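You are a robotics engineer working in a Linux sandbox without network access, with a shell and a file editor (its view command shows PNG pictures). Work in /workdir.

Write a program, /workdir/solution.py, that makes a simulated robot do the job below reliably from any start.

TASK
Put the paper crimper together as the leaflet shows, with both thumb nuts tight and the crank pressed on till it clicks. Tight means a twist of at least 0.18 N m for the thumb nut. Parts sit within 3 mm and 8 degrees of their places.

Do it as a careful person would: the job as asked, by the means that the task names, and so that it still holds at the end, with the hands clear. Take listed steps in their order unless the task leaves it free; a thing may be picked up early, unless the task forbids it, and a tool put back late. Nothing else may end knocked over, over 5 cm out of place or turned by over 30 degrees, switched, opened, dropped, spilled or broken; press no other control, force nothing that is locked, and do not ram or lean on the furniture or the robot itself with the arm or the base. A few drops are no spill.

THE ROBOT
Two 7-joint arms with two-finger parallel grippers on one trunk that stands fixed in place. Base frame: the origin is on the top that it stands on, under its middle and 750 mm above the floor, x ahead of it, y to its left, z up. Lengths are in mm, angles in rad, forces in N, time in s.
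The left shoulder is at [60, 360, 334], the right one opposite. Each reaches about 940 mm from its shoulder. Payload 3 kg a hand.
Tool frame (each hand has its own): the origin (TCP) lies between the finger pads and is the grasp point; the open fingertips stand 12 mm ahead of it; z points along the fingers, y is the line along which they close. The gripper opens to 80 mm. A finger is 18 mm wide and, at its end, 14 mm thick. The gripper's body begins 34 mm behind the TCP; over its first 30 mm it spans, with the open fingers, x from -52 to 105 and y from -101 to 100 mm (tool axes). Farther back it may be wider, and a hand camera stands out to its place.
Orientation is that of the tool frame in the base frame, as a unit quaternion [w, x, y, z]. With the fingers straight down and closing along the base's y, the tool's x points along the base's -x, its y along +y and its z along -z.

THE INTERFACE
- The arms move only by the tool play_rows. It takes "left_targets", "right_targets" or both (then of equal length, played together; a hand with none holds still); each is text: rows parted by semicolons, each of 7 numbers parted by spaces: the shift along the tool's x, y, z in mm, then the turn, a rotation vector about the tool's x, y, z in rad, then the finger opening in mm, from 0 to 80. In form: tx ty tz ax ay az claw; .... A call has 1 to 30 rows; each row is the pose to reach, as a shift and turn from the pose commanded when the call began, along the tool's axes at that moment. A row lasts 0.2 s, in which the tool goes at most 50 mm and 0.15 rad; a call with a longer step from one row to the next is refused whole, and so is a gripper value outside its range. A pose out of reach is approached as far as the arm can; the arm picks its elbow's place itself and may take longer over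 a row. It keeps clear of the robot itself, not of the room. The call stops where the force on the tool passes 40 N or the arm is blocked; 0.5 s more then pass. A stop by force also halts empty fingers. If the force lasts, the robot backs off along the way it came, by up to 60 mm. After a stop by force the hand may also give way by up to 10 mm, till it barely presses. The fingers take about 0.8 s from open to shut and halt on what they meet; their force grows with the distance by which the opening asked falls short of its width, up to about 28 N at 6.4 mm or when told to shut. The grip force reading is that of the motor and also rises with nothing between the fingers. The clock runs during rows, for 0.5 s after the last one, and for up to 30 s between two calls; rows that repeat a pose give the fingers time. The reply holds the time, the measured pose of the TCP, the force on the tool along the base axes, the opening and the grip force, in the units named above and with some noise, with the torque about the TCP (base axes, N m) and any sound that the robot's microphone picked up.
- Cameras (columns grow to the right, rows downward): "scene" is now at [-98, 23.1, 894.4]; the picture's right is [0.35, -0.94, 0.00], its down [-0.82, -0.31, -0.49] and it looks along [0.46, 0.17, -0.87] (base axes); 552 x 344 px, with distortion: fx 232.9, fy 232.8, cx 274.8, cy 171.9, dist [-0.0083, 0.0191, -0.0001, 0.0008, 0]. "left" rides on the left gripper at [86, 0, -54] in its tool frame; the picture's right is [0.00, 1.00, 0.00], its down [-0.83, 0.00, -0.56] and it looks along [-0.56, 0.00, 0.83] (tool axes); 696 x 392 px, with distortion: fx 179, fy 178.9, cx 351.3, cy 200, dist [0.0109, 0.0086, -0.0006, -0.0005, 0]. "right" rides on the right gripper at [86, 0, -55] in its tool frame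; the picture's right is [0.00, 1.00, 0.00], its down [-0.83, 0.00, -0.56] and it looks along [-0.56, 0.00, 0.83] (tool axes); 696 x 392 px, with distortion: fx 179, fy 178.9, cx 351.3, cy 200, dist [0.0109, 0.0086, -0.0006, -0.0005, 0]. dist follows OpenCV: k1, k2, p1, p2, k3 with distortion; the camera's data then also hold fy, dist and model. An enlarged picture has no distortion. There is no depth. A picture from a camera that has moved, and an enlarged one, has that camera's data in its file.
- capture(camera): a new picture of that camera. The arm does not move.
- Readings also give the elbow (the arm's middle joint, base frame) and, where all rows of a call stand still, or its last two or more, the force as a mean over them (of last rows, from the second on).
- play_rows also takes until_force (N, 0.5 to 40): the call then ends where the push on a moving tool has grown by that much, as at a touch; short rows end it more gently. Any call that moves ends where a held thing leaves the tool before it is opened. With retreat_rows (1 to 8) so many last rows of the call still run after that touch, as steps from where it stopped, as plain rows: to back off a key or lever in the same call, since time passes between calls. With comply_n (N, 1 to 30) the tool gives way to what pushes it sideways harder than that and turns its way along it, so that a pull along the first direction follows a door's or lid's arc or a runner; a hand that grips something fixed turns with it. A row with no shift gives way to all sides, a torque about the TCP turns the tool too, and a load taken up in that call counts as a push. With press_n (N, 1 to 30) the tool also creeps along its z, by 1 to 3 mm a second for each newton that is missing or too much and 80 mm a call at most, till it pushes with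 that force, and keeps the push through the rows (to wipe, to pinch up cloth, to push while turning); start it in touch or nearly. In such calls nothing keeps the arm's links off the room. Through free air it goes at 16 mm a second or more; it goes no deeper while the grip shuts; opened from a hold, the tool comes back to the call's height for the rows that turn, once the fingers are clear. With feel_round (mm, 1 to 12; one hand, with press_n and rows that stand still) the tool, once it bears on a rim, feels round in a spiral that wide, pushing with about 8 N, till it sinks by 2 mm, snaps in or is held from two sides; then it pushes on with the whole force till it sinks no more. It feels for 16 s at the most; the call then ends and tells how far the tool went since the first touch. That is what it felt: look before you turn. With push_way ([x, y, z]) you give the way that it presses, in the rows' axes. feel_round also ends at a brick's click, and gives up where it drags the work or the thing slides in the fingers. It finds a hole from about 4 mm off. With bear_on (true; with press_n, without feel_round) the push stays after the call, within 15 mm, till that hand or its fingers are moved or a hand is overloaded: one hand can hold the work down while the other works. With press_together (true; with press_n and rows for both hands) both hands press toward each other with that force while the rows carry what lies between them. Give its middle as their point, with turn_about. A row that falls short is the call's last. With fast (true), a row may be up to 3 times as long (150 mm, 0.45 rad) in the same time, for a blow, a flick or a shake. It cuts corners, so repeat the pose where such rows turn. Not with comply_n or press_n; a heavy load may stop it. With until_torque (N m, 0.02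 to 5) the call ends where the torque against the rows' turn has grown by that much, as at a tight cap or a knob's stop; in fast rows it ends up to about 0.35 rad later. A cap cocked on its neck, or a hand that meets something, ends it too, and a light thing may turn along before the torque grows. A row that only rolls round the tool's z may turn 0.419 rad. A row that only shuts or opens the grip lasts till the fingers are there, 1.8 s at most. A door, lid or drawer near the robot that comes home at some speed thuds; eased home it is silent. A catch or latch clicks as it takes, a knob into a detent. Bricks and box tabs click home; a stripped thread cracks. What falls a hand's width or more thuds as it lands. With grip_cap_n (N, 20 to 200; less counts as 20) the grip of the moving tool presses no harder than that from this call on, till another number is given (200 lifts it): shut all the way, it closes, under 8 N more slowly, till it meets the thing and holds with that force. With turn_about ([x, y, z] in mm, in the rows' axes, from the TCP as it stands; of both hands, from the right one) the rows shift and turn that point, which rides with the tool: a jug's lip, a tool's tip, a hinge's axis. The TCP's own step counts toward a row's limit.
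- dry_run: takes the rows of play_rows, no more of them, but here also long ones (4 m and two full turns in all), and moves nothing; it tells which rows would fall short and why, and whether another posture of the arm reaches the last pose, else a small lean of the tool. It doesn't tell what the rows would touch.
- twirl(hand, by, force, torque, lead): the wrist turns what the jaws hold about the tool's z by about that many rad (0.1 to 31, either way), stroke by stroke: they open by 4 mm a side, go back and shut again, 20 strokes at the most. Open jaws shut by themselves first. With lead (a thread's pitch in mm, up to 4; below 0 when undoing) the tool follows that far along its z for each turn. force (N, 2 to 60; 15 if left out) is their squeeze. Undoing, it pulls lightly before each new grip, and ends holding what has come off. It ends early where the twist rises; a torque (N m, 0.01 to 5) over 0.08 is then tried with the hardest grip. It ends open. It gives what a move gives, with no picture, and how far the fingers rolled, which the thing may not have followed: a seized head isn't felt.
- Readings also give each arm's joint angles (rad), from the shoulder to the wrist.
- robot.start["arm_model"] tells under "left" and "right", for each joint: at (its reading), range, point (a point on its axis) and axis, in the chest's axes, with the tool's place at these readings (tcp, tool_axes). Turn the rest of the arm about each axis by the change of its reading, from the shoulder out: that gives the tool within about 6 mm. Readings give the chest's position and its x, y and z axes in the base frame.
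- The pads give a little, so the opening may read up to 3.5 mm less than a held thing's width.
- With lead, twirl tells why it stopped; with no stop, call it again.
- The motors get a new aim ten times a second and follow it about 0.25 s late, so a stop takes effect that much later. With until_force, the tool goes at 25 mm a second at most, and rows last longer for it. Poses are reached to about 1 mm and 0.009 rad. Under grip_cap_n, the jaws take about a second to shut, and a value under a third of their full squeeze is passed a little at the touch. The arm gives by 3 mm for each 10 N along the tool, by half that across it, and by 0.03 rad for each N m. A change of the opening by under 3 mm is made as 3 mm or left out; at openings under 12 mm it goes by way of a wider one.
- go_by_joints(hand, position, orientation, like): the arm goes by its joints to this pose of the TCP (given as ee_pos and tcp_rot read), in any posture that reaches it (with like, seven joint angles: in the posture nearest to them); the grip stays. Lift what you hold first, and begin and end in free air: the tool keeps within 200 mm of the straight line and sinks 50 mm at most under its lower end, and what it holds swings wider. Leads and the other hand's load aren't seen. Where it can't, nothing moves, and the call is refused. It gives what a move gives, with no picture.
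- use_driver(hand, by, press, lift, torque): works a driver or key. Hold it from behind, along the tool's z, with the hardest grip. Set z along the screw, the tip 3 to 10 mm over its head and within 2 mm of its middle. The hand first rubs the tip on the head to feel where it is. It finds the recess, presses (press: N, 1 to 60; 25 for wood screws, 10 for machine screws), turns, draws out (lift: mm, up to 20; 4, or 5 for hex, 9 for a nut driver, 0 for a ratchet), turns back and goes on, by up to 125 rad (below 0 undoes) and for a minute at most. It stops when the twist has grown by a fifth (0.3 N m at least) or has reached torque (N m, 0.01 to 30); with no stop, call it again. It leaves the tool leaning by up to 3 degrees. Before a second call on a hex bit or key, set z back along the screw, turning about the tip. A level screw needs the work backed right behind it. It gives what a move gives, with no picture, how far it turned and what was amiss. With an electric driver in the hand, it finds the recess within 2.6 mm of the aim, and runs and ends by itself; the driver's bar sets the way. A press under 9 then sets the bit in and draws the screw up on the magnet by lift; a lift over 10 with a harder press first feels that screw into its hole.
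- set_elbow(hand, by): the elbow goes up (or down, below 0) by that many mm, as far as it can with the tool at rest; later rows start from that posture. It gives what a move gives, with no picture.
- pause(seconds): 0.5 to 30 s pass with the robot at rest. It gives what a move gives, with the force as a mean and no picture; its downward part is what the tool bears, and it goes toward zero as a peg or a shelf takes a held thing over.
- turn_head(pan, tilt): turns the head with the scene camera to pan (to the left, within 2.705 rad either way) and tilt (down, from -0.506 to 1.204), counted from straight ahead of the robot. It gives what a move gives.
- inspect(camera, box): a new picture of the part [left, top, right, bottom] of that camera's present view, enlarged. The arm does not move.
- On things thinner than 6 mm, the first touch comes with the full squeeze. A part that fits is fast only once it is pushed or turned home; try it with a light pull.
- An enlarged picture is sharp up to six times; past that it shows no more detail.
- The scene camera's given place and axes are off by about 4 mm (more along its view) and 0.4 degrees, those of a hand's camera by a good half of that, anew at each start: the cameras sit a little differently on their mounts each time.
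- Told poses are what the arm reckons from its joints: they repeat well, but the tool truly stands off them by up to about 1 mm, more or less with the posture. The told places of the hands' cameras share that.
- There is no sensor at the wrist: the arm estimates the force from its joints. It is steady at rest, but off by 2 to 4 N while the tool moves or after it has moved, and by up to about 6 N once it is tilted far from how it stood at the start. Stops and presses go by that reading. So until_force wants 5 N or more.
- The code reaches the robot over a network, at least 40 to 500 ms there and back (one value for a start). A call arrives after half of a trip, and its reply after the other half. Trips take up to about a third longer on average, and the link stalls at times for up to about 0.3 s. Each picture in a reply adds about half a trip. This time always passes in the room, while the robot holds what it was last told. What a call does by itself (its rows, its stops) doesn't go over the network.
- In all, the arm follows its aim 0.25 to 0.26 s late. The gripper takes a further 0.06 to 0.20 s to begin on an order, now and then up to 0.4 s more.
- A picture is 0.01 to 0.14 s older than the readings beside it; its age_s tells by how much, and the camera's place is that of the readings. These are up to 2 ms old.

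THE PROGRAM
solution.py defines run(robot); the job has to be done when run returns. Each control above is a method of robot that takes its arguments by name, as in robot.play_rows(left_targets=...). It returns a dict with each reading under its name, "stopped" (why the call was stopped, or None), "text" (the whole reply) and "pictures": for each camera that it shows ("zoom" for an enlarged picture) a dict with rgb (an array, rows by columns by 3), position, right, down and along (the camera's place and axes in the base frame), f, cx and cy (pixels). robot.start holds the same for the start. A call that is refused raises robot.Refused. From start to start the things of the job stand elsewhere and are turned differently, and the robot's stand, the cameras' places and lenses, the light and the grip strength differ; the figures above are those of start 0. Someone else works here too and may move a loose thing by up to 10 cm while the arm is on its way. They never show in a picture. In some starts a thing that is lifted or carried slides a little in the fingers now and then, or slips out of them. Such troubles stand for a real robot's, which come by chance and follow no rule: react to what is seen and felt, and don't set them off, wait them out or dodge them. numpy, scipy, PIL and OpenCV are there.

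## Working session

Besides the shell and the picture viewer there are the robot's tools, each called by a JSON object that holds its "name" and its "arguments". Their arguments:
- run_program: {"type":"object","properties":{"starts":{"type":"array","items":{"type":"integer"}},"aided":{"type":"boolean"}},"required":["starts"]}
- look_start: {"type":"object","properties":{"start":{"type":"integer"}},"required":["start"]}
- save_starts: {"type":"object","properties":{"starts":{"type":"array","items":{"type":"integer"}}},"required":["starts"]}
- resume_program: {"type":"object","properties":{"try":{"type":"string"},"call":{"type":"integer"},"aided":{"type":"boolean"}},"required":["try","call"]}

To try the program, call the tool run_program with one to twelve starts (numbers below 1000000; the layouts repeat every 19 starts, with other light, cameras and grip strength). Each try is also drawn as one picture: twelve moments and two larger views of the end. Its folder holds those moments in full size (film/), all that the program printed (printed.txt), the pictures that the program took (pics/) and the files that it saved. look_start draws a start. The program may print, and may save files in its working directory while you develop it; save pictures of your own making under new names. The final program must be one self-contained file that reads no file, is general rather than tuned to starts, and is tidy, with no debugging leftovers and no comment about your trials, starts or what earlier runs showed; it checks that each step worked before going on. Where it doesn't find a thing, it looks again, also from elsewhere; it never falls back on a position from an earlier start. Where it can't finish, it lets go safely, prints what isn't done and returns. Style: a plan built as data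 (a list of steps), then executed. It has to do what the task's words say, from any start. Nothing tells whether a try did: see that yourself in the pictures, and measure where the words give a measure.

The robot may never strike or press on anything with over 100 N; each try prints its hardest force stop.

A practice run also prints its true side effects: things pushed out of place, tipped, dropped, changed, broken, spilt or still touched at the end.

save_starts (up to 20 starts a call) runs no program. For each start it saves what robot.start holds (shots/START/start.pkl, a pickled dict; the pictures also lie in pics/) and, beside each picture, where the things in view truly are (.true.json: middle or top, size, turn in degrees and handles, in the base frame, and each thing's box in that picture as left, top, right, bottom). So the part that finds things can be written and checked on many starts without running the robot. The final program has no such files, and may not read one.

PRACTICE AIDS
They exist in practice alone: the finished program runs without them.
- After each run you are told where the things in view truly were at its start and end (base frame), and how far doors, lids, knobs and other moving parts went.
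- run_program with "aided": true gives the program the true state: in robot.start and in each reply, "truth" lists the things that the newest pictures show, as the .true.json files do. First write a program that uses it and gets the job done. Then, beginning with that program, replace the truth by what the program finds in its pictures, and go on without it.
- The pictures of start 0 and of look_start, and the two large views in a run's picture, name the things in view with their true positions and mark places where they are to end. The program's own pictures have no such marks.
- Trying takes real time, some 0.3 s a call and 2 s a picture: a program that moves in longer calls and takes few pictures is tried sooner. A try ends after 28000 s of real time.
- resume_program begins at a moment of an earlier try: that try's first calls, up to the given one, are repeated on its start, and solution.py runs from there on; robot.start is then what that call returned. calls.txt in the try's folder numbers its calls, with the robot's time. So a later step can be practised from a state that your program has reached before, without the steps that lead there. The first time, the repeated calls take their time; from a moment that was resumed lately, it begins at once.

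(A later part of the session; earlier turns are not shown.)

```bash
cd /workdir && cat src/50_arm.py src/60_plan.py
```

```text
# ---------------------------------------------------------------- the robot

class Setback(Exception):
    """Something went wrong that a new look and a new attempt may mend."""


class Link:
    """The robot's controls and its newest readings."""

    def __init__(self, robot):
        self.robot, self.readings, self.sounds = robot, robot.start, []

    def call(self, control, **arguments):
        try:
            reply = getattr(self.robot, control)(**arguments)
        except self.robot.Refused as refusal:
            raise Setback(f'{control} was refused: {refusal}') from None
        if 'left_ee_pos' in reply:
            self.readings = reply
        self.sounds += [text for text in reply['text'].splitlines() if text.startswith('heard')]
        return reply


class Camera:
    def __init__(self, link, name):
        picture = link.readings['pictures'][name]
        self.link, self.name = link, name
        self.f, self.centre = picture['f'], np.array([picture['cx'], picture['cy']])
        self.size = np.array(picture['rgb'].shape[1::-1])
        self.offset, self.mount_error = np.zeros(3), np.eye(4)

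    def enlarge(self, place, points, margin):
        """A view that frames the points, with the camera at that place."""
        local = carry(inv(place), points)
        depth = np.maximum(local[:, 2:], 10)
        pixels = self.f * local[:, :2] / depth + self.centre
        spare = margin * self.f / depth.mean()
        low, high = pixels.min(0) - spare, pixels.max(0) + spare
        half = self.size / 2 * np.clip(((high - low) / self.size).max(), 1 / 6, 1)
        middle = np.clip((low + high) / 2, half, self.size - half)
        box = [int(round(edge)) for edge in (*(middle - half), *(middle + half))]
        reply = self.link.call('inspect', camera=self.name, box=box)
        return View(reply['pictures']['zoom'], self.offset, self.mount_error)


JOINT_MARGINS = np.array([0.5, 0.4, 0.5, 0.25, 0.5, 0.4, 0.6])


class Chain:
    """Kinematics of one arm, for many postures at once."""

    def __init__(self, start, side):
        model = start['arm_model'][side]
        chest = pose(start['chest position'], np.array(start['chest axes']).T)
        self.at = np.array(model['at'])
        self.low, self.high = np.array(model['range']).T
        self.points = carry(chest, model['point'])
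        axes = np.array(model['axis']) @ chest[:3, :3].T
        self.axes = axes / norm(axes, axis=1)[:, None]
        self.skews = np.array([np.cross(np.eye(3), axis) for axis in self.axes])
        tool = Rotation.from_matrix(np.array(model['tool_axes']).T).as_matrix()
        self.tool = chest @ pose(model['tcp'], tool)

    def forward(self, q):
        """Tool poses, and a point on each joint's axis and that axis."""
        T = np.tile(np.eye(4), (len(q), 1, 1))
        points, axes = np.empty((2, len(q), 7, 3))
        for i, skew in enumerate(self.skews):
            R = T[:, :3, :3]
            points[:, i], axes[:, i] = R @ self.points[i] + T[:, :3, 3], R @ self.axes[i]
            angle = (q[:, i] - self.at[i])[:, None, None]
            R = R @ (np.eye(3) + np.sin(angle) * skew + (1 - np.cos(angle)) * (skew @ skew))
            T[:, :3, :3], T[:, :3, 3] = R, points[:, i] - R @ self.points[i]
        return T @ self.tool, points, axes

    def solve(self, goals, q, rounds=45):
        """Postures near q that reach the goals, and what share of the margins they keep (or -1)."""
        middle, half = (self.low + self.high) / 2, (self.high - self.low) / 2
        for left in range(rounds, 0, -1):
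            T, points, axes = self.forward(q)
            turns = Rotation.from_matrix(goals[:, :3, :3] @ T[:, :3, :3].transpose(0, 2, 1))
            error = np.c_[(goals - T)[:, :3, 3] / 300, turns.as_rotvec()]
            Jt = np.concatenate([np.cross(axes, T[:, None, :3, 3] - points) / 300, axes], 2)
            J = Jt.transpose(0, 2, 1)
            u = (q - middle) / half
            ease = -0.25 * (left > 6) * (u ** 5 + u * [0, 0, 0.5, 0, 0, 0, 0])
            rest = error[..., None] - J @ ease[..., None]
            step = ease + (Jt @ np.linalg.solve(J @ Jt + 1e-3 * np.eye(6), rest))[..., 0]
            step *= 0.4 / np.maximum(np.abs(step).max(1, keepdims=True), 0.4)
            q = np.clip(q + step, self.low, self.high)
        room = (np.minimum(q - self.low, self.high - q) / JOINT_MARGINS).min(1)
        return q, np.where(np.abs(error).max(1) < 0.004, room, -1.0)


def rows_text(rows):
    return ';'.join(' '.join(f'{value:.4f}' for value in row) for row in rows)


class Arm:
    """One arm, its hand's camera, and the thing that it holds (`load`, at `hold` in the tool frame).

    Rows count from the pose last commanded, so that pose is kept in `aim`.
    """

    def __init__(self, link, side):
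        self.link, self.side = link, side
        self.chain, self.camera = Chain(link.readings, side), Camera(link, side)
        self.mount = inv(self.tool) @ camera_pose(link.readings['pictures'][side])
        self.aim, self.opening = self.tool, 80
        self.load = self.hold = self.taken_from = None

    def read(self, name):
        return self.link.readings[f'{self.side}_{name}']

    @property
    def tool(self):
        w, *xyz = self.read('tcp_rot')
        return pose(self.read('ee_pos') + self.camera.offset,
                    Rotation.from_quat([*xyz, w]).as_matrix())

    @property
    def posture(self):
        return np.array(self.read('joint angles'))

    @property
    def twist_felt(self):
        """The torque against a roll about the tool's z."""
        return -np.dot(self.read('torque'), self.tool[:3, 2])

    @property
    def parked(self):
        return np.abs(self.posture - PARKED).max() < 0.35

    def settle(self, reply, aim):
        """Takes in a move's reply; tells whether the move ran to its end."""
        complete = not reply['stopped'] and 'out of reach' not in reply['text']
        lag = untwist(inv(self.tool) @ aim)
        most = np.repeat([0.7, 0.006], 3) * (1 if norm(self.read('ft_force')) < 6 else 10)
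        self.aim = self.tool @ twist(np.clip(lag, -most, most) * complete)
        if self.load:
            self.load.pose = self.tool @ self.hold
            if self.read('width') < 4:
                lost, self.load = self.load, None
                raise Setback(f'the {lost.kind} is no longer in the hand')
        return complete

    def play(self, rows, **options):
        reply = self.link.call('play_rows', **{f'{self.side}_targets': rows_text(rows)}, **options)
        self.opening = rows[-1][6]
        complete = self.settle(reply, self.aim @ twist(np.array(rows[-1][:6])))
        if 'press_n' in options:
            self.aim = self.tool
        return complete

    def move(self, goal, step=45, **options):
        """Goes straight to the goal, by so many mm a row; tells whether it got there."""
        while True:
            way = untwist(inv(self.aim) @ goal)
            if abs(way[5]) > 0.3 and norm(way[:3]) < 1 and norm(way[3:5]) < 0.01:
                return self.roll(way[5], **options)
            count = max(1, int(np.ceil(max(norm(way[:3]) / step, norm(way[3:]) / 0.14))))
            rows = [[*way * k / count, self.opening] for k in range(1, min(count, 30) + 1)]
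            if not self.play(rows, **options):
                return False
            if count <= 30:
                return True

    def can_move(self, goal):
        rows = rows_text([[*untwist(inv(self.aim) @ goal), self.opening]])
        reply = self.link.call('dry_run', **{f'{self.side}_targets': rows})
        return 'would fall short' not in reply['text']

    def roll(self, angle, advance=0.0, **options):
        """Turns about the tool's z and advances along it."""
        count = int(np.ceil(abs(angle) / 0.41))
        return self.play([[0, 0, advance * k / count, 0, 0, angle * k / count, self.opening]
                          for k in range(1, count + 1)], **options)

    def set_fingers(self, opening):
        self.play([[0, 0, 0, 0, 0, 0, opening]] * 2)
        return self.read('width')

    def go(self, posture, goal=None):
        """Goes by the joints to a posture, and tells whether it got there.

        The goal, if given, is the tool's exact pose in that posture.
        """
        goal = self.chain.forward(np.array([posture]))[0][0] if goal is None else goal
        *xyz, w = Rotation.from_matrix(goal[:3, :3]).as_quat().tolist()
        try:
            reply = self.link.call('go_by_joints', hand=self.side, like=list(map(float, posture)),
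                                   position=(goal[:3, 3] - self.camera.offset).tolist(),
                                   orientation=[w, *xyz])
        except Setback:
            return self.glide(posture) and self.move(goal)
        if not self.settle(reply, goal):
            raise Setback(f'the {self.side} arm was stopped on its way')
        return True

    def glide(self, posture):
        """Takes the tool along the same way in rows, which may pass nearer to the other arm."""
        count = int(np.abs(posture - self.posture).sum() / 0.01) + 2
        poses = self.chain.forward(np.linspace(self.posture, posture, count))[0]
        poses = shift(*self.camera.offset) @ poses
        steps = np.array([untwist(inv(a) @ b) for a, b in zip(poses, poses[1:])])
        rows_on = np.maximum(norm(steps[:, :3], axis=1) / 32, norm(steps[:, 3:], axis=1) / 0.11).cumsum()
        marks = poses[1:][np.diff(rows_on.astype(int), append=-1) != 0]
        for leg in np.array_split(marks, len(marks) // 16 + 1):
            if not self.play([[*untwist(inv(self.aim) @ T), self.opening] for T in leg]):
                return False
        return True

    def look(self, points, margin):
        view = self.camera.enlarge(self.tool @ self.mount, points, margin)
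        view.screens = [(finger_shape(round(self.read('width'), 1)), self.tool)]
        view.screens += [tuple(self.load)] if self.load else []
        return view


def folded(swing, roll=0.0):
    """A posture with the hand high up and near the shoulder."""
    return np.array([swing, -0.6, 0, 2.42, 0, 1.32, roll])


PARKED = np.array([-2.55, -0.2, 0, 2.15, 0, 1.6, 0])


# ---------------------------------------------------------------- choosing ways for the arms

Way = namedtuple('Way', 'cost index goal posture')
NO_WAY = Way(np.inf, None, None, None)
FLOOR_GAP = 1.0


def balls(points, radius):
    return np.c_[points, np.broadcast_to(radius, len(points))]


def limb_balls(chain, postures):
    """Balls that fill the arm from the elbow to the hand, for each posture."""
    tools, joints, _ = chain.forward(postures)
    elbow, wrist = joints[:, 3], joints[:, 4]
    stem = [tools[:, :3, 3] - back * tools[:, :3, 2] for back in (140, 190, 240)]
    centres = [elbow + (wrist - elbow) * share for share in (0, 0.25, 0.5, 0.75, 1)] + stem
    radii = np.tile([70, 62, 58, 55, 62, 50, 50, 50], (len(postures), 1))
    return np.dstack([np.stack(centres, 1), radii])


def thing_balls(thing):
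    if thing.kind in SLABS:
        return balls(thing.skin[thing.shape.skin[:, 2] > SLABS[thing.kind][2] + 1], 0)
    if thing.kind != 'leaflet':
        return balls(thing.skin, 0)
    # What stands behind the leaflet's line is not surveyed, so that line is kept as a wall.
    wall = [(x, 56, z) for x in span(-620, 620, 22) for z in span(0, 200, 22) if abs(x) > 210]
    return np.vstack([balls(thing.skin, 3), balls(carry(upright(thing.pose), wall), 10)])


class Room:
    """What an arm has to keep clear of: the things, the robot's columns and the parked arm."""

    def __init__(self, arm, other, things, shunned):
        self.arm, self.things, self.shunned = arm, things, shunned
        foot = other.chain.points[0] * [1, 1, 0]
        heights = span(0, 620, 25)
        column = balls(foot + np.outer(heights, UP), np.interp(heights, (200, 350), (100, 114)))
        self.own_column = column[heights < 334] * [1, -1, 1, 1]
        self.balls = np.vstack([balls(np.outer(span(0, 850, 30), UP), 65), column,
                                limb_balls(other.chain, PARKED[None])[0] + [0, 0, 0, 30],
                                *map(thing_balls, things)])

    def floor_gap(self, points):
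        low = points[points[:, 2] < points[:, 2].min() + PLATE_TOP]
        return (low[:, 2] - floor_height(self.things, low, grow=1.5)).min()

    def bulk_gap(self, shape, T):
        """The least distance from a shape's boxes and rods to anything but the floor."""
        every = np.vstack([self.balls, self.own_column])
        near = every[norm(every[:, :3] - carry(T, shape.middle), axis=1) - every[:, 3]
                     < shape.radius + 20]
        local, gap = carry(inv(T), near[:, :3]), 20.0
        beyond = [np.maximum(box[0::2] - local, local - box[1::2]) for box in shape.boxes]
        beyond += [np.c_[norm(local[:, :2] - (x, y), axis=1) - radius,
                         np.maximum(foot - local[:, 2], local[:, 2] - top)]
                   for x, y, radius, foot, top in shape.rods]
        for out in beyond:
            distance = norm(np.maximum(out, 0), axis=1) + np.minimum(out.max(1), 0) - near[:, 3]
            gap = distance.min(initial=gap)
        return gap

    def hand_gap(self, T, opening):
        hand = hand_shape(round(opening))
        if self.floor_gap(carry(T, hand.skin)) < FLOOR_GAP - 0.1:
            return -1.0
        return self.bulk_gap(hand, T)

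    def crowding(self, points):
        """By how many mm things stand too near each point: low ones for fingers, tall ones for a hand."""
        every = np.vstack([self.balls, self.own_column])
        every = every[every[:, 2] - every[:, 3] < 150]
        wanted = every[:, 3] + np.where(every[:, 2] + every[:, 3] > 50, 110, 60)
        return (wanted - cdist(points[:, :2], every[:, :2])).max(1)

    def fits(self, shape, T):
        """Whether a thing could lie there, if only just."""
        return self.bulk_gap(shape, T) > -1 and self.floor_gap(carry(T, shape.skin)) > -3

    def load_gap(self, T):
        if not self.arm.load:
            return 20.0
        shape, place = self.arm.load.shape, T @ self.arm.hold
        return min(self.bulk_gap(shape, place), self.floor_gap(carry(place, shape.skin)))

    def limb_gap(self, posture):
        limb = limb_balls(self.arm.chain, posture[None])[0]
        gaps = cdist(limb[:, :3], self.balls[:, :3]) - limb[:, 3:] - self.balls[:, 3]
        return min(gaps.min(), (limb[:, 2] - limb[:, 3]).min())

    def gaps_along(self, postures, opening):
        """The clearances while the joints turn steadily from posture to posture."""
        steps = np.vstack([np.linspace(a, b, int(np.abs(b - a).max() / 0.08) + 2)
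                           for a, b in zip(postures, postures[1:])])
        for T, posture in zip(self.arm.chain.forward(steps)[0], steps):
            yield min(self.hand_gap(T, opening), self.load_gap(T), self.limb_gap(posture))

    def route(self, start, end, opening):
        """The postures to pass on the shortest clear route from one to another, or None."""
        between = np.linspace(start, end, 6)
        lifted = self.arm.chain.forward(between)[0]
        lifted[:, :3, 3] = np.clip(lifted[:, :3, 3] + 60 * UP, [250, -500, 220], [300, 500, 420])
        stops = np.array([(up, folded(q[0], q[6]))
                          for q, up in zip(between, self.arm.chain.solve(lifted, between, 14)[0])])
        early, late = np.vstack(stops[:3]), np.vstack(stops[3:])
        routes = [[], *([q] for q in (*early, *late)), *product(early, late)]
        routes.sort(key=lambda vias: np.abs(np.diff([start, *vias, end], axis=0)).max(1).sum()
                    + 0.4 * len(vias))
        at_ends = min(min(self.gaps_along([q, q], opening)) for q in (start, end))
        for need in (min(15, at_ends - 1), min(5, at_ends - 3)):
            for vias in routes:
                if all(gap >= need for gap in self.gaps_along([start, *vias, end], opening)):
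                    return vias
        return None

    def postures(self, paths, seeds):
        """For each path and seed: the postures along the path and their room to the joints' ends."""
        chain, count = self.arm.chain, len(seeds)
        q, postures, rooms = np.tile(seeds, (len(paths), 1)), [], []
        for goals in np.repeat(paths, count, 0).swapaxes(0, 1):
            q, room = chain.solve(goals, q, 14 if postures else 36)
            postures.append(q)
            rooms.append(room)
        return (np.stack(postures, 1).reshape(len(paths), count, -1, 7),
                np.min(rooms, 0).reshape(len(paths), count))

    def best(self, paths, opening, costs=0.0, seeds=None):
        """The easiest of the paths. Each lists tool poses, from the innermost to where it is entered."""
        paths = np.array(paths)
        gaps = np.array([self.path_gap(path, opening) for path in paths])
        costs = costs + 0.25 * np.maximum(8 - gaps, 0) + [self.shuns(path[-1]) for path in paths]
        kept = np.flatnonzero(gaps > 0.7)
        if not len(kept):
            return NO_WAY
        if seeds is None:
            out = paths[kept[0], 0, :3, 3] - self.arm.chain.points[0]
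            swing = np.arctan2(out[1], out[0]) * self.arm.chain.axes[0, 2]
            seeds = [[swing, 0, 0, 2.2, twisted, 1, roll]
                     for twisted in (0, -1.5, 1.5) for roll in (-2.6, -0.8, 1)]
        postures, rooms = self.postures(paths[kept], seeds)
        entry = postures[:, :, -1]
        costs = (costs[kept, None] + 2.5 * np.maximum(1 - rooms, 0)
                 + np.abs(entry) @ [0, 0, 0.2, 0, 0.1, 0, 0]
                 + 0.04 * np.abs(entry - self.arm.posture).max(2))
        costs[rooms < 0.15] = np.inf
        best = NO_WAY
        for at in zip(*np.unravel_index(costs.argsort(None), costs.shape)):
            if costs[at] >= best.cost:
                break
            gap = min(map(self.limb_gap, postures[at]))
            cost = costs[at] + 0.05 * max(25 - gap, 0)
            if gap > 3 and cost < best.cost:
                best = Way(cost, kept[at[0]], paths[kept[at[0]], -1], entry[at])
        return best

    def path_gap(self, path, opening):
        gap = self.load_gap(path[-1])
        for T in path:
            gap = gap if gap <= 0 else min(gap, self.hand_gap(T, opening))
        return gap

    def shuns(self, goal):
        """How much a goal is like one that the arm has failed to reach."""
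        misses = [inv(T) @ goal for side, T in self.shunned if side == self.arm.side]
        return sum(5 if norm(untwist(miss)[3:]) < 0.35 else 1.5 for miss in misses
                   if norm(carry(miss, [0, 0, -200]) + [0, 0, 200]) < 35)

    def over_floor(self, T, opening, most):
        """The tool pose, raised a little if its fingers would touch the floor."""
        lack = FLOOR_GAP - self.floor_gap(carry(T, hand_shape(round(opening)).skin))
        return shift(z=np.clip(lack, 0, most)) @ T


# ---------------------------------------------------------------- how the parts are held and seated

Grip = namedtuple('Grip', 'tool width cost cant spare', defaults=(0, 3.5))
Grip.__doc__ = """The tool's pose in the part's frame, and the part's width between the fingers.

With a `cant` the hand comes leaning toward one finger, and the part rights itself between the pads.
The grip still holds when the floor keeps the fingers `spare` mm higher.
"""
Part = namedtuple('Part', 'turns spins grips tilts contact guided seat home phase')
Part.__doc__ = """How a kind of part is handled; the heights are those of its foot over the table.

`turns` leave it looking the same, and it may go on turned by any of `spins`. It can be put down on
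the table at any of the `tilts`. Coming down on the base, it may first touch at `contact`, can be
let go from `guided` on, and is at rest at `seat`; it counts as placed under `home`. Its x axis
then points `phase` degrees from the base's.
"""


def spins(step):
    return [turn('z', angle) for angle in np.arange(0, 359, step)]


def either_way_up(turns, height):
    return turns + [shift(z=height) @ turn('x', 180) @ T for T in turns]


def grip(point, width, pitch=0, depth=0.0, azimuth=0.0, cant=0, cost=0.0):
    """The tool aims at a point of the part, and its TCP stops `depth` short of it."""
    return Grip(downward(point, azimuth, pitch) @ shift(z=-depth), width,
                cost + (abs(pitch) / 25) ** 0.5 + abs(cant) / 10, cant)


def floor_depth(slant, radius):
    """How short the TCP must stop of a lying cylinder's axis for the fingers to clear the floor."""
    slant = np.radians(slant)
    return max(PAD_TIP + PAD_HALF * np.tan(slant) - (radius - FLOOR_GAP - 0.3) / np.cos(slant), 0)


def side_grip(point, radius, pitch, azimuth=0.0, cost=0.0):
    """Across a cylinder that lies on its side."""
    return grip(point, 2 * radius, pitch, floor_depth(90 - abs(pitch), radius), azimuth, cost=cost)


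def flat_grips(point, width, radius, ups, closings):
    """On two flat faces of a part that lies with one of `ups` up: good for moving it elsewhere."""
    return [Grip(pose(point) @ up @ downward((0, 0, 0), closing, slant)
                 @ shift(z=-floor_depth(abs(slant), radius)), width, 1.5 + abs(slant) / 40, spare=7.5)
            for up, closing, slant in product(ups, closings, (0, 25, -15))]


def crank_grips(pitch, azimuth):
    """On the knob and on the hub of a crank that lies flat; one finger just clears its arm."""
    slant = np.radians(90 - abs(pitch))
    knob = 28 + (PAD_TIP - floor_depth(90 - abs(pitch), 8)) * np.sin(slant) + PAD_HALF * np.cos(slant)
    hub = 17.7 - 5.3 * np.tan(slant) - PAD_HALF / np.cos(slant)
    return [side_grip((35.2, 0, knob), 8, pitch, azimuth),
            side_grip((0, 0, hub), 9, pitch, azimuth, cost=0.3)]


def upside_down_grip(height, width, slant):
    """With the pads' lowest corners on a part that lies on its head, to turn it onto its rim."""
    tool = downward((0, 0, height - FLOOR_GAP), 0, 180 + slant)
    return Grip(tool @ shift(x=np.sign(slant) * PAD_HALF, z=-PAD_TIP), width, 3 if slant else 5)


SIDE_PITCHES = (65, 78, 90, -45, -60, -75)
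ON_TEETH, BETWEEN_TEETH = 90, 90 + TOOTH / 2
FLAT = [turn('x', 90), turn('x', -90)]
ROLLER_GRIPS = ([grip((0, 0, 33), 46, p, min(1 + abs(p) / 5, 6), BETWEEN_TEETH, cant)
                 for p in (0, 18, -18, 27, -27, -36) for cant in (0, 10, -10)]
                + [grip((0, 0, 27), 48, p, 6, ON_TEETH, cost=0.3)
                   for p in (-33, -40, -60, -110, 60, 68, 90, 125, 150)]
                + flat_grips((0, -19, 18), 36, 24, FLAT[:1], (0,)))
SLEEVE_GRIPS = ([grip((0, 0, 33 - abs(p) / 8), 18, p) for p in (0, 25, -25)]
                + [side_grip((0, 0, 27), 9, p) for p in SIDE_PITCHES]
                + flat_grips((0, 0, 19.5), 39, 9, [turn('y', 90)], [90]))
BRIDGE_GRIPS = [grip((0, 0, 4), 28, p, 10.5, cant=cant) for p in (0, 15, -15) for cant in (0, 10, -10)]
NUT_GRIPS = ([grip((0, 0, 9.5), 27, p, 7.5)
              for p in (0, 18, -18, 28, -28, 40, -35, 52, *SIDE_PITCHES, 105, 120, -90, -105)]
             + [upside_down_grip(14, 27, slant) for slant in (-28, 0, 52)])
CRANK_GRIPS = ([grip((0, 0, 24), 18, azimuth=a) for a in (0, 180)]
               + [held_by for p in SIDE_PITCHES for a in (90, -90) for held_by in crank_grips(p, a)]
               + flat_grips((0, 0, 13), 26, 9, FLAT, (0, 180))
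               + flat_grips((35.2, 0, 33.2), 29.5, 8, FLAT, (0, 180))
               + flat_grips((16.5, 0, 22), 51, 8, FLAT, (90, -90)))

ROLLER = Part(spins(TOOTH), spins(TOOTH), ROLLER_GRIPS, (0, 90, -90), 35, 27, 16.1, 18.3, 0)
PARTS = {
    'idler roller': ROLLER,
    'drive roller': ROLLER._replace(contact=52.1, phase=TOOTH / 2),
    'sleeve': Part(either_way_up(spins(15), 39), spins(15), SLEEVE_GRIPS, (0,),
                   75, 60, 15.5, 17.7, 0),
    'bridge': Part(either_way_up(spins(180), 8), spins(180), BRIDGE_GRIPS, (0,),
                   79.3, 60, 54.5, 56.5, 0),
    'thumb nut': Part(spins(15), spins(15), NUT_GRIPS, (0, 98, -98), 75, 72, 70.7, 72.5, 0),
    'crank': Part(spins(360), spins(TOOTH), CRANK_GRIPS, (), 79.3, 75.5, 65.3, 77, TOOTH / 2),
}
FINGER_PLAY = 7
CARRY_HEIGHT = 100


def way_to_pick(room, thing, held_by):
    """The way to take a thing with a grip, the tool's pose at the grasp, and the thing's."""
    opening = held_by.width + FINGER_PLAY
    places = [thing.pose @ T for T in PARTS[thing.kind].turns]
    places = [T for T in places if (T @ held_by.tool)[2, 2] < -0.5 and abs((T @ held_by.tool)[2, 1]) < 0.3]
    grasps = [room.over_floor(T @ held_by.tool @ turn('x', held_by.cant), opening, held_by.spare)
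              for T in places]
    paths = [[T, shift(z=35) @ T, shift(z=CARRY_HEIGHT) @ T, T @ shift(z=-35), T @ shift(z=-95)]
             for T in grasps]
    raised = [(G - T @ held_by.tool)[2, 3] for G, T in zip(grasps, places)]
    way = room.best(paths, opening, 0.15 * np.array(raised)) if paths else NO_WAY
    return (way, None, None) if way is NO_WAY else (way, grasps[way.index], places[way.index])


def way_to_seat(room, kind, hold, width, seats):
    """The way to lower a held part onto one of its seats, and the part's pose when it is let go."""
    part, opening, tool = PARTS[kind], width + FINGER_PLAY, inv(hold)
    most, best = part.guided - part.seat, (NO_WAY, None)
    for least in span(0, most, 15) if most > 15 else [0]:
        if best[0].cost < 0.04 * least + 0.5:
            break
        drops = [next((drop for drop in span(least, most, 3)
                       if room.hand_gap(shift(z=drop) @ seat @ tool, opening) > 1.5), most)
                 for seat in seats]
        releases = [shift(z=drop) @ seat for drop, seat in zip(drops, seats)]
        paths = [[T @ tool, T @ tool @ shift(z=-25),
                  *(shift(z=share * (CARRY_HEIGHT - T[2, 3])) @ T @ tool for share in (0.5, 1))]
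                 for T in releases]
        way = room.best(paths, opening, 0.04 * np.array(drops))
        if way.cost < best[0].cost:
            best = way, releases[way.index]
    return best


def resting_places(room, thing, attitudes):
    """Poses of a thing on the freest spots, for each attitude turned every way."""
    spots = np.array([(x, y, 0) for x in span(170, 350, 15) for y in span(-260, 260, 15)])
    spots[:, 2] = floor_height(room.things, spots, -thing.shape.radius - 5)
    spots = spots[(spots[:, 2] == floor_height(room.things, spots, thing.shape.radius + 5))
                  & (spots[:, 2] < PLATE_TOP)]
    crowding = room.crowding(spots)
    for _ in range(4):
        spot = spots[crowding.argmin()]
        crowding[norm(spots - spot, axis=1) < 60] = np.inf
        for R in (spin @ pose(rotation=T[:3, :3]) for T in attitudes for spin in spins(45)):
            foot = np.r_[carry(R, thing.shape.middle)[:2], carry(R, thing.shape.skin)[:, 2].min() - 0.5]
            if room.bulk_gap(thing.shape, pose(spot - foot) @ R) > 5:
                yield pose(spot - foot) @ R


def shoves(room, thing):
    """Paths on which the shut fingers push a thing along, each with the poses that it passes."""
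    tip = [*thing.middle[:2], (thing.skin[:, 2].min() + thing.middle[2]) / 2 + 3]
    for bearing, yaw, pitch in product(range(0, 360, 30), range(0, 360, 45), (0, -25, 25, 45)):
        along = carry(turn('z', bearing), [1, 0, 0])
        at = room.over_floor(downward(tip, bearing + yaw, pitch) @ shift(z=-PAD_TIP), 0, 10)
        starts = (pose(-back * along) @ at for back in span(22, 62, 5))
        start = next((T for T in starts if room.hand_gap(T, 0) > 1.5), None)
        for length in (20, 50) if start is not None else ():
            stroke = [pose(share * (length + 4) * along) @ start for share in (1, 0.5, 0)]
            yield (stroke + [shift(z=35) @ start, shift(z=CARRY_HEIGHT) @ start],
                   [pose(way * along) @ thing.pose for way in span(10, length, 10)])


def way_to_look(room, point, rolls, height=100):
    """The way to hover over a point with room for the rolls, in degrees, of the hand."""
    pitches = np.repeat([0, 20, -20], 12)
    hovers = [downward(point, 30 * k, pitch) @ shift(z=-height) for k, pitch in enumerate(pitches)]
    paths = [[T @ turn('z', roll) for roll in (*rolls[::-1], 0)] for T in hovers]
    return room.best(paths, 70, np.abs(pitches) / 20)
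```

```bash
cd /workdir && sed -n 1,330p src/70_job.py
```

```text
# ---------------------------------------------------------------- the job

ATTEMPTS = 4
CHANGE_OF_ARM, DETOUR = 0.25, 4.0
NUT_WIDTH, NUT_OPENING, HUB_WIDTH = 27, 36, 18
TOUCH = 10
THREAD_PITCH, NUT_SEAT, STROKE = 1.25, 62.5, 3.8
TIGHT = 0.3
CRANK_TOP, CRANK_PUSHES = 26.0, (33, 38)

Grasp = namedtuple('Grasp', 'cost arm way grip tool place direct')


class Job:
    def __init__(self, robot):
        self.link = Link(robot)
        self.scene = Camera(self.link, 'scene')
        self.arms = {side: Arm(self.link, side) for side in ('left', 'right')}
        self.base, self.loose, self.mounted = None, [], []
        self.shunned, self.detours = [], []

    # -------- what is where

    @property
    def things(self):
        return [self.base] * (self.base is not None) + self.loose + self.mounted

    def missing(self):
        kinds = list(INVENTORY)
        for thing in self.things:
            kinds.remove(thing.kind)
        return kinds

    def mounted_at(self, kind, x):
        return next((t for t in self.mounted if t.kind == kind and abs(t.seat[0, 3] - x) < 20), None)

    def assembly(self):
        """The base, flat on the table, with all that is on it."""
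        return Thing('base', upright(shift(z=-self.base.pose[2, 3]) @ self.base.pose),
                     Assembly(self.mounted))

    def place_base(self, T):
        self.base.pose = T
        for thing in self.mounted:
            thing.pose = T @ thing.seat

    def survey(self):
        """Finds the base and all that is loose: with the scene camera, then with the hands'."""
        for arm in self.arms.values():
            self.park(arm)
        self.link.call('turn_head', pan=0.0, tilt=1.15)
        place = camera_pose(self.link.call('capture', camera='scene')['pictures']['scene'])
        patches = [rectangle(x - 110, x + 110, y - 195, y + 195, 0, 2)[:, :3]
                   for x in (200, 380) for y in (320, 30, -260)]
        former = self.base and self.assembly()
        self.base, self.loose = None, []
        try:
            self.take_stock([self.scene.enlarge(place, patch, 15) for patch in patches], former)
            for arm, y in zip(self.arms.values(), (-40, 40)):
                if self.missing():
                    self.travel(arm, way_to_look(self.room(arm), (260, y, 0), (), height=290))
                    self.take_stock([arm.look(patch, 15) for patch in patches], former)
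            if self.base is None:
                raise Setback('the base is not to be seen')
        finally:
            self.base = self.base or former and Thing('base', former.pose)

    def take_stock(self, views, former):
        survey = Survey(views)
        if self.base is None:
            found = survey.find('base', [], like=former)
            if found is None:
                return
            self.base = Thing('base', found.pose)
            way = 1 if former else survey.pinker_end(found.pose)
            self.place_base(found.pose @ turn('z', 0 if way > 0 else 180))
        for thing in self.things:
            survey.cover(thing)
        for kind in self.missing():
            thing = survey.find(kind, self.things)
            if thing:
                self.loose.append(thing)
                survey.cover(thing)

    def calibrate(self, side):
        """Measures, on the bare base, how the hand's camera sits and how far the others are off."""
        arm, base = self.arms[side], self.base
        way = way_to_look(self.room(arm), base.pose[:3, 3], (75, 150), height=125)
        if not self.travel(arm, way, 70):
            raise Setback(f'the {side} arm does not get to the base')
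        arm.camera.mount_error, views = np.eye(4), []
        for roll in (0, 75, 75):
            arm.move(arm.aim @ turn('z', roll))
            views.append(arm.look(base.skin, 14))
        pad_view = arm.look(carry(arm.tool, finger_shape(70).edges[:, :3]), 6)
        pads, pad_view.screens = pad_view.screens[0], []
        surveyed = base.pose
        arm.camera.mount_error, T = fit_mount(views, surveyed, pad_view, pads)
        if support(views, BASE_CIRCLES, T) < 0.5 or support([pad_view], *pads) < 0.3:
            raise Setback(f'the {side} camera could not be calibrated')
        arm.camera.offset[2] -= T[2, 3]
        arm.aim = shift(z=-T[2, 3]) @ arm.aim
        base.pose = upright(shift(z=-T[2, 3]) @ T)
        correction = (base.pose - surveyed)[:3, 3] * [1, 1, 0]
        self.scene.offset += correction
        for thing in self.loose:
            thing.pose = pose(correction) @ thing.pose

    def glances(self, arm, points, margin):
        """Two views of the points from well apart; the hand ends where it began."""
        here = arm.aim
        changes = [turn('z', 70), turn('z', -70), turn('z', 45), turn('z', -45),
                   shift(y=55, z=-15), shift(y=-55, z=-15), shift(z=-50)]
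        paths = [[here @ twist(untwist(change) / 2), here @ change] for change in changes]
        way = self.room(arm).best(paths, arm.read('width'), np.array([0, 0, 0.6, 0.6, 1, 1, 3]),
                                  seeds=[arm.posture])
        views = []
        if way is not NO_WAY:
            arm.move(way.goal)
            views.append(arm.look(points, margin))
            arm.move(here)
        return views + [arm.look(points, margin)]

    def measure_base(self, arm):
        """Looks at the base from where the hand is, and gives those views."""
        views = self.glances(arm, np.vstack([t.skin for t in [self.base, *self.mounted]]), 6)
        whole = self.assembly()
        if not locate(views, whole, self.loose):
            raise Setback('the base is not where it was')
        self.place_base(whole.pose)
        return views

    def tip_offset(self, views, x, top):
        """How far the tip of the post or shaft at x stands from where the base's pose puts it."""
        expected = self.base.pose @ shift(x, 0, top)
        T = fit(views, TIP, expected, [1, 1, 0.5, 0.01, 0.01, 0.01], reach=1.5)
        return (T - expected)[:2, 3] * (support(views, TIP, T) > 0.5)

    def hover_near(self, thing, arms):
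        """Brings the handiest of the arms over a thing, with its fingers out of the view."""
        for _ in range(ATTEMPTS):
            arm, way = self.easiest(lambda arm: way_to_look(self.room(arm), thing.middle, ()), arms)
            if self.travel(arm, way, 70):
                return arm
        raise Setback(f'no hand gets near the {thing.kind}')

    def examine(self, arm, thing):
        """Measures a thing, and the loose ones that lie next to it, from close by."""
        self.hover_near(thing, [arm])
        near = [t for t in thing.neighbours(self.loose, gap=25) if t.kind not in SLABS]
        views = self.glances(arm, np.vstack([t.skin for t in [thing, *near]]), 20)
        if not locate(views, thing, self.things):
            raise Setback(f'the {thing.kind} is not where it was seen')
        for other in near:
            locate(views, other, self.things)

    def still_there(self, arm, thing):
        """Whether one more look shows a thing where it was measured."""
        view, around = arm.look(thing.skin, 12), thing.neighbours(self.things)
        T = fit([view], *thing, [4, 4, 0.1, 0.1, 0.1, 1], around)
        ray = thing.middle - view.pose[:3, 3]
        across = norm(np.cross((T - thing.pose)[:3, 3], ray)) / norm(ray)
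        return across < 2.2 and support([view], thing.shape, T, around) > 0.35

    def measure_hold(self, arm):
        """Looks how the load sits in the fingers."""
        thing, axes = arm.load, arm.tool[:3, :3]
        view = arm.look(thing.skin, 10)
        view.screens.pop()
        fits = [fit([view], thing.shape, shift(z=-slide) @ thing.pose, [3, 0.5, 3, 1, 10, 5],
                    reach=reach, axes=axes) for slide, reach in ((0, 2), (0, 5), (3, 5), (6, 5), (9, 5))]
        T = max(fits, key=lambda T: support([view], thing.shape, T))
        if support([view], thing.shape, T) < 0.35:
            raise Setback(f'the {thing.kind} does not sit in the fingers as it should')
        thing.pose, arm.hold = T, inv(arm.tool) @ T

    # -------- getting about

    def other(self, arm):
        return next(other for other in self.arms.values() if other is not arm)

    def room(self, arm, but=None):
        return Room(arm, self.other(arm), [t for t in self.things if t is not but], self.shunned)

    def rise(self, arm, height=CARRY_HEIGHT):
        """Lifts the fingers and their load straight up, to that height at least."""
        points = carry(arm.aim, hand_shape(round(arm.opening)).skin)
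        lowest = min(points[:, 2].min(), arm.load.skin[:, 2].min() if arm.load else np.inf)
        if lowest < height - 2:
            arm.move(shift(z=height - lowest) @ arm.aim, step=25)

    def park(self, arm):
        if arm.parked:
            return
        if self.base is None:
            self.rise(arm, 330)
            aside = arm.go(folded(-0.9))
        else:
            aside = self.follow(arm, folded(-0.9))
        if not (aside and arm.go(PARKED)):
            raise Setback(f'the {arm.side} arm cannot be parked')

    def follow(self, arm, posture, goal=None):
        vias = self.room(arm).route(arm.posture, posture, arm.read('width'))
        return vias is not None and all(map(arm.go, vias)) and arm.go(posture, goal)

    def travel(self, arm, way, opening=None):
        """Takes the arm to where a way is entered; a way that it cannot get to is shunned."""
        if way is NO_WAY:
            raise Setback(f'the {arm.side} arm finds no way')
        self.park(self.other(arm))
        if arm.parked:
            arm.go(folded(-0.6))
        if opening is not None and abs(opening - arm.opening) > 2:
            arm.set_fingers(opening)
        self.shunned.append((arm.side, way.goal))
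        arrived = self.follow(arm, way.posture, way.goal)
        if arrived:
            self.shunned.pop()
        else:
            self.withdraw(arm)
        return arrived

    def withdraw(self, arm):
        """Draws an arm that is stuck beside the other one back over the middle of the table."""
        self.rise(arm)
        inward = (320 - arm.aim[0, 3], -arm.aim[1, 3], 0)
        arm.move(pose(np.clip(inward, -80, 80)) @ arm.aim, step=5, until_force=TOUCH)
        self.follow(arm, folded(0))

    def reachable(self, arm, way, goal):
        """Asks the robot itself; a way that it turns down is shunned from then on."""
        if arm.can_move(goal):
            return True
        self.shunned.append((arm.side, way.goal))
        return False

    def easiest(self, find_way, arms=None):
        """The arm whose way is the easier one, and that way; the arm at work is preferred."""
        ways = [(arm, find_way(arm)) for arm in arms or self.arms.values()]
        return min(ways, key=lambda entry: entry[1].cost + CHANGE_OF_ARM * entry[0].parked)

    # -------- handling the parts

    def seats(self, kind, x):
        part, idler = PARTS[kind], self.mounted_at('idler roller', -PIN_X)
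        phase = part.phase - (heading(idler.seat) if kind == 'drive roller' and idler else 0)
        return [self.base.pose @ shift(x, 0, part.seat) @ turn('z', phase) @ spin for spin in part.spins]

    def choose_grasp(self, thing, x):
        """The grasp that suits both the picking and the seating at x best, or None.

        A grasp with which the thing cannot be seated will do for moving it to a better spot.
        """
        rooms = {arm: self.room(arm, but=thing) for arm in self.arms.values()}
        options = [(held_by.cost + CHANGE_OF_ARM * arm.parked, held_by, arm)
                   for held_by, arm in product(PARTS[thing.kind].grips, rooms)]
        choice = None
        for cost, held_by, arm in sorted(options, key=lambda option: option[0]):
            least = choice.cost if choice else np.inf
            if cost + 0.3 > least:
                break
            way, tool, place = way_to_pick(rooms[arm], thing, held_by)
            if cost + way.cost < least:
                seating, _ = way_to_seat(rooms[arm], thing.kind, inv(held_by.tool), held_by.width,
                                         self.seats(thing.kind, x))
                stands = carry(held_by.tool, hand_shape(round(held_by.width)).skin)[:, 2].min() > FLOOR_GAP
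                detour = DETOUR * (1 if stands or thing.kind == 'crank' else 1.5)
                cost += way.cost + min(seating.cost, detour) + sum(held_by is g for g in self.detours)
                if cost < least:
                    choice = Grasp(cost, arm, way, held_by, tool, place, seating.cost < detour)
        return choice

    def pick(self, thing, x):
        """Takes up a loose thing that is to go on the base at x, and gives the grasp."""
        seen_by = None
        for _ in range(2 * ATTEMPTS):
            grasp = self.choose_grasp(thing, x)
            arm = grasp.arm if grasp else self.arms['right' if thing.middle[1] > 0 else 'left']
            if arm is not seen_by:
                self.examine(arm, thing)
                seen_by = arm
                continue
            if grasp is None:
                self.nudge(arm, thing, x)
                seen_by = None
                continue
            if not self.travel(arm, grasp.way, grasp.grip.width + FINGER_PLAY):
                continue
            if not self.still_there(arm, thing):
                seen_by = None
            elif self.reachable(arm, grasp.way, grasp.tool):
                self.take(thing, grasp)
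                return grasp
        raise Setback(f'the {thing.kind} could not be approached')

    def close_in(self, arm, tool, free):
        """Advances along the fingers to a pose; the last mm, from `free` on, by touch."""
        arm.move(tool @ shift(z=-free))
        arm.move(tool, step=4.5, until_force=TOUCH)
        if norm((arm.tool - tool)[:3, 3]) > 2.5:
            raise Setback('the fingers met something on their way')

    def take(self, thing, grasp):
        arm, uncant = grasp.arm, turn('x', -grasp.grip.cant)
        self.close_in(arm, grasp.tool, 55)
        if not -4 < arm.set_fingers(0) - grasp.grip.width < 2.5 + abs(grasp.grip.cant):
            raise Setback(f'the fingers did not close on the {thing.kind}')
        (self.loose if thing.seat is None else self.mounted).remove(thing)
        arm.load, arm.taken_from, seat, thing.seat = thing, grasp.place, thing.seat, None
        self.link.sounds.clear()
        arm.hold = inv(arm.tool @ uncant) @ grasp.place
        arm.hold[1, 3] = inv(grasp.grip.tool)[1, 3]
        if seat is None:
            arm.move(shift(z=20) @ arm.aim, step=8)
        elif not self.comes_off(arm):
            self.let_go(arm, self.base.pose @ seat)
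            raise Setback(f'the {thing.kind} is caught on the base')
        self.rise(arm)

    def comes_off(self, arm):
        """Draws the load off the base with a light pull; one that is caught stays where it is."""
        here = arm.aim
        if arm.move(shift(z=20) @ here, step=2, until_force=TOUCH):
            return True
        arm.move(here)
        return False
```

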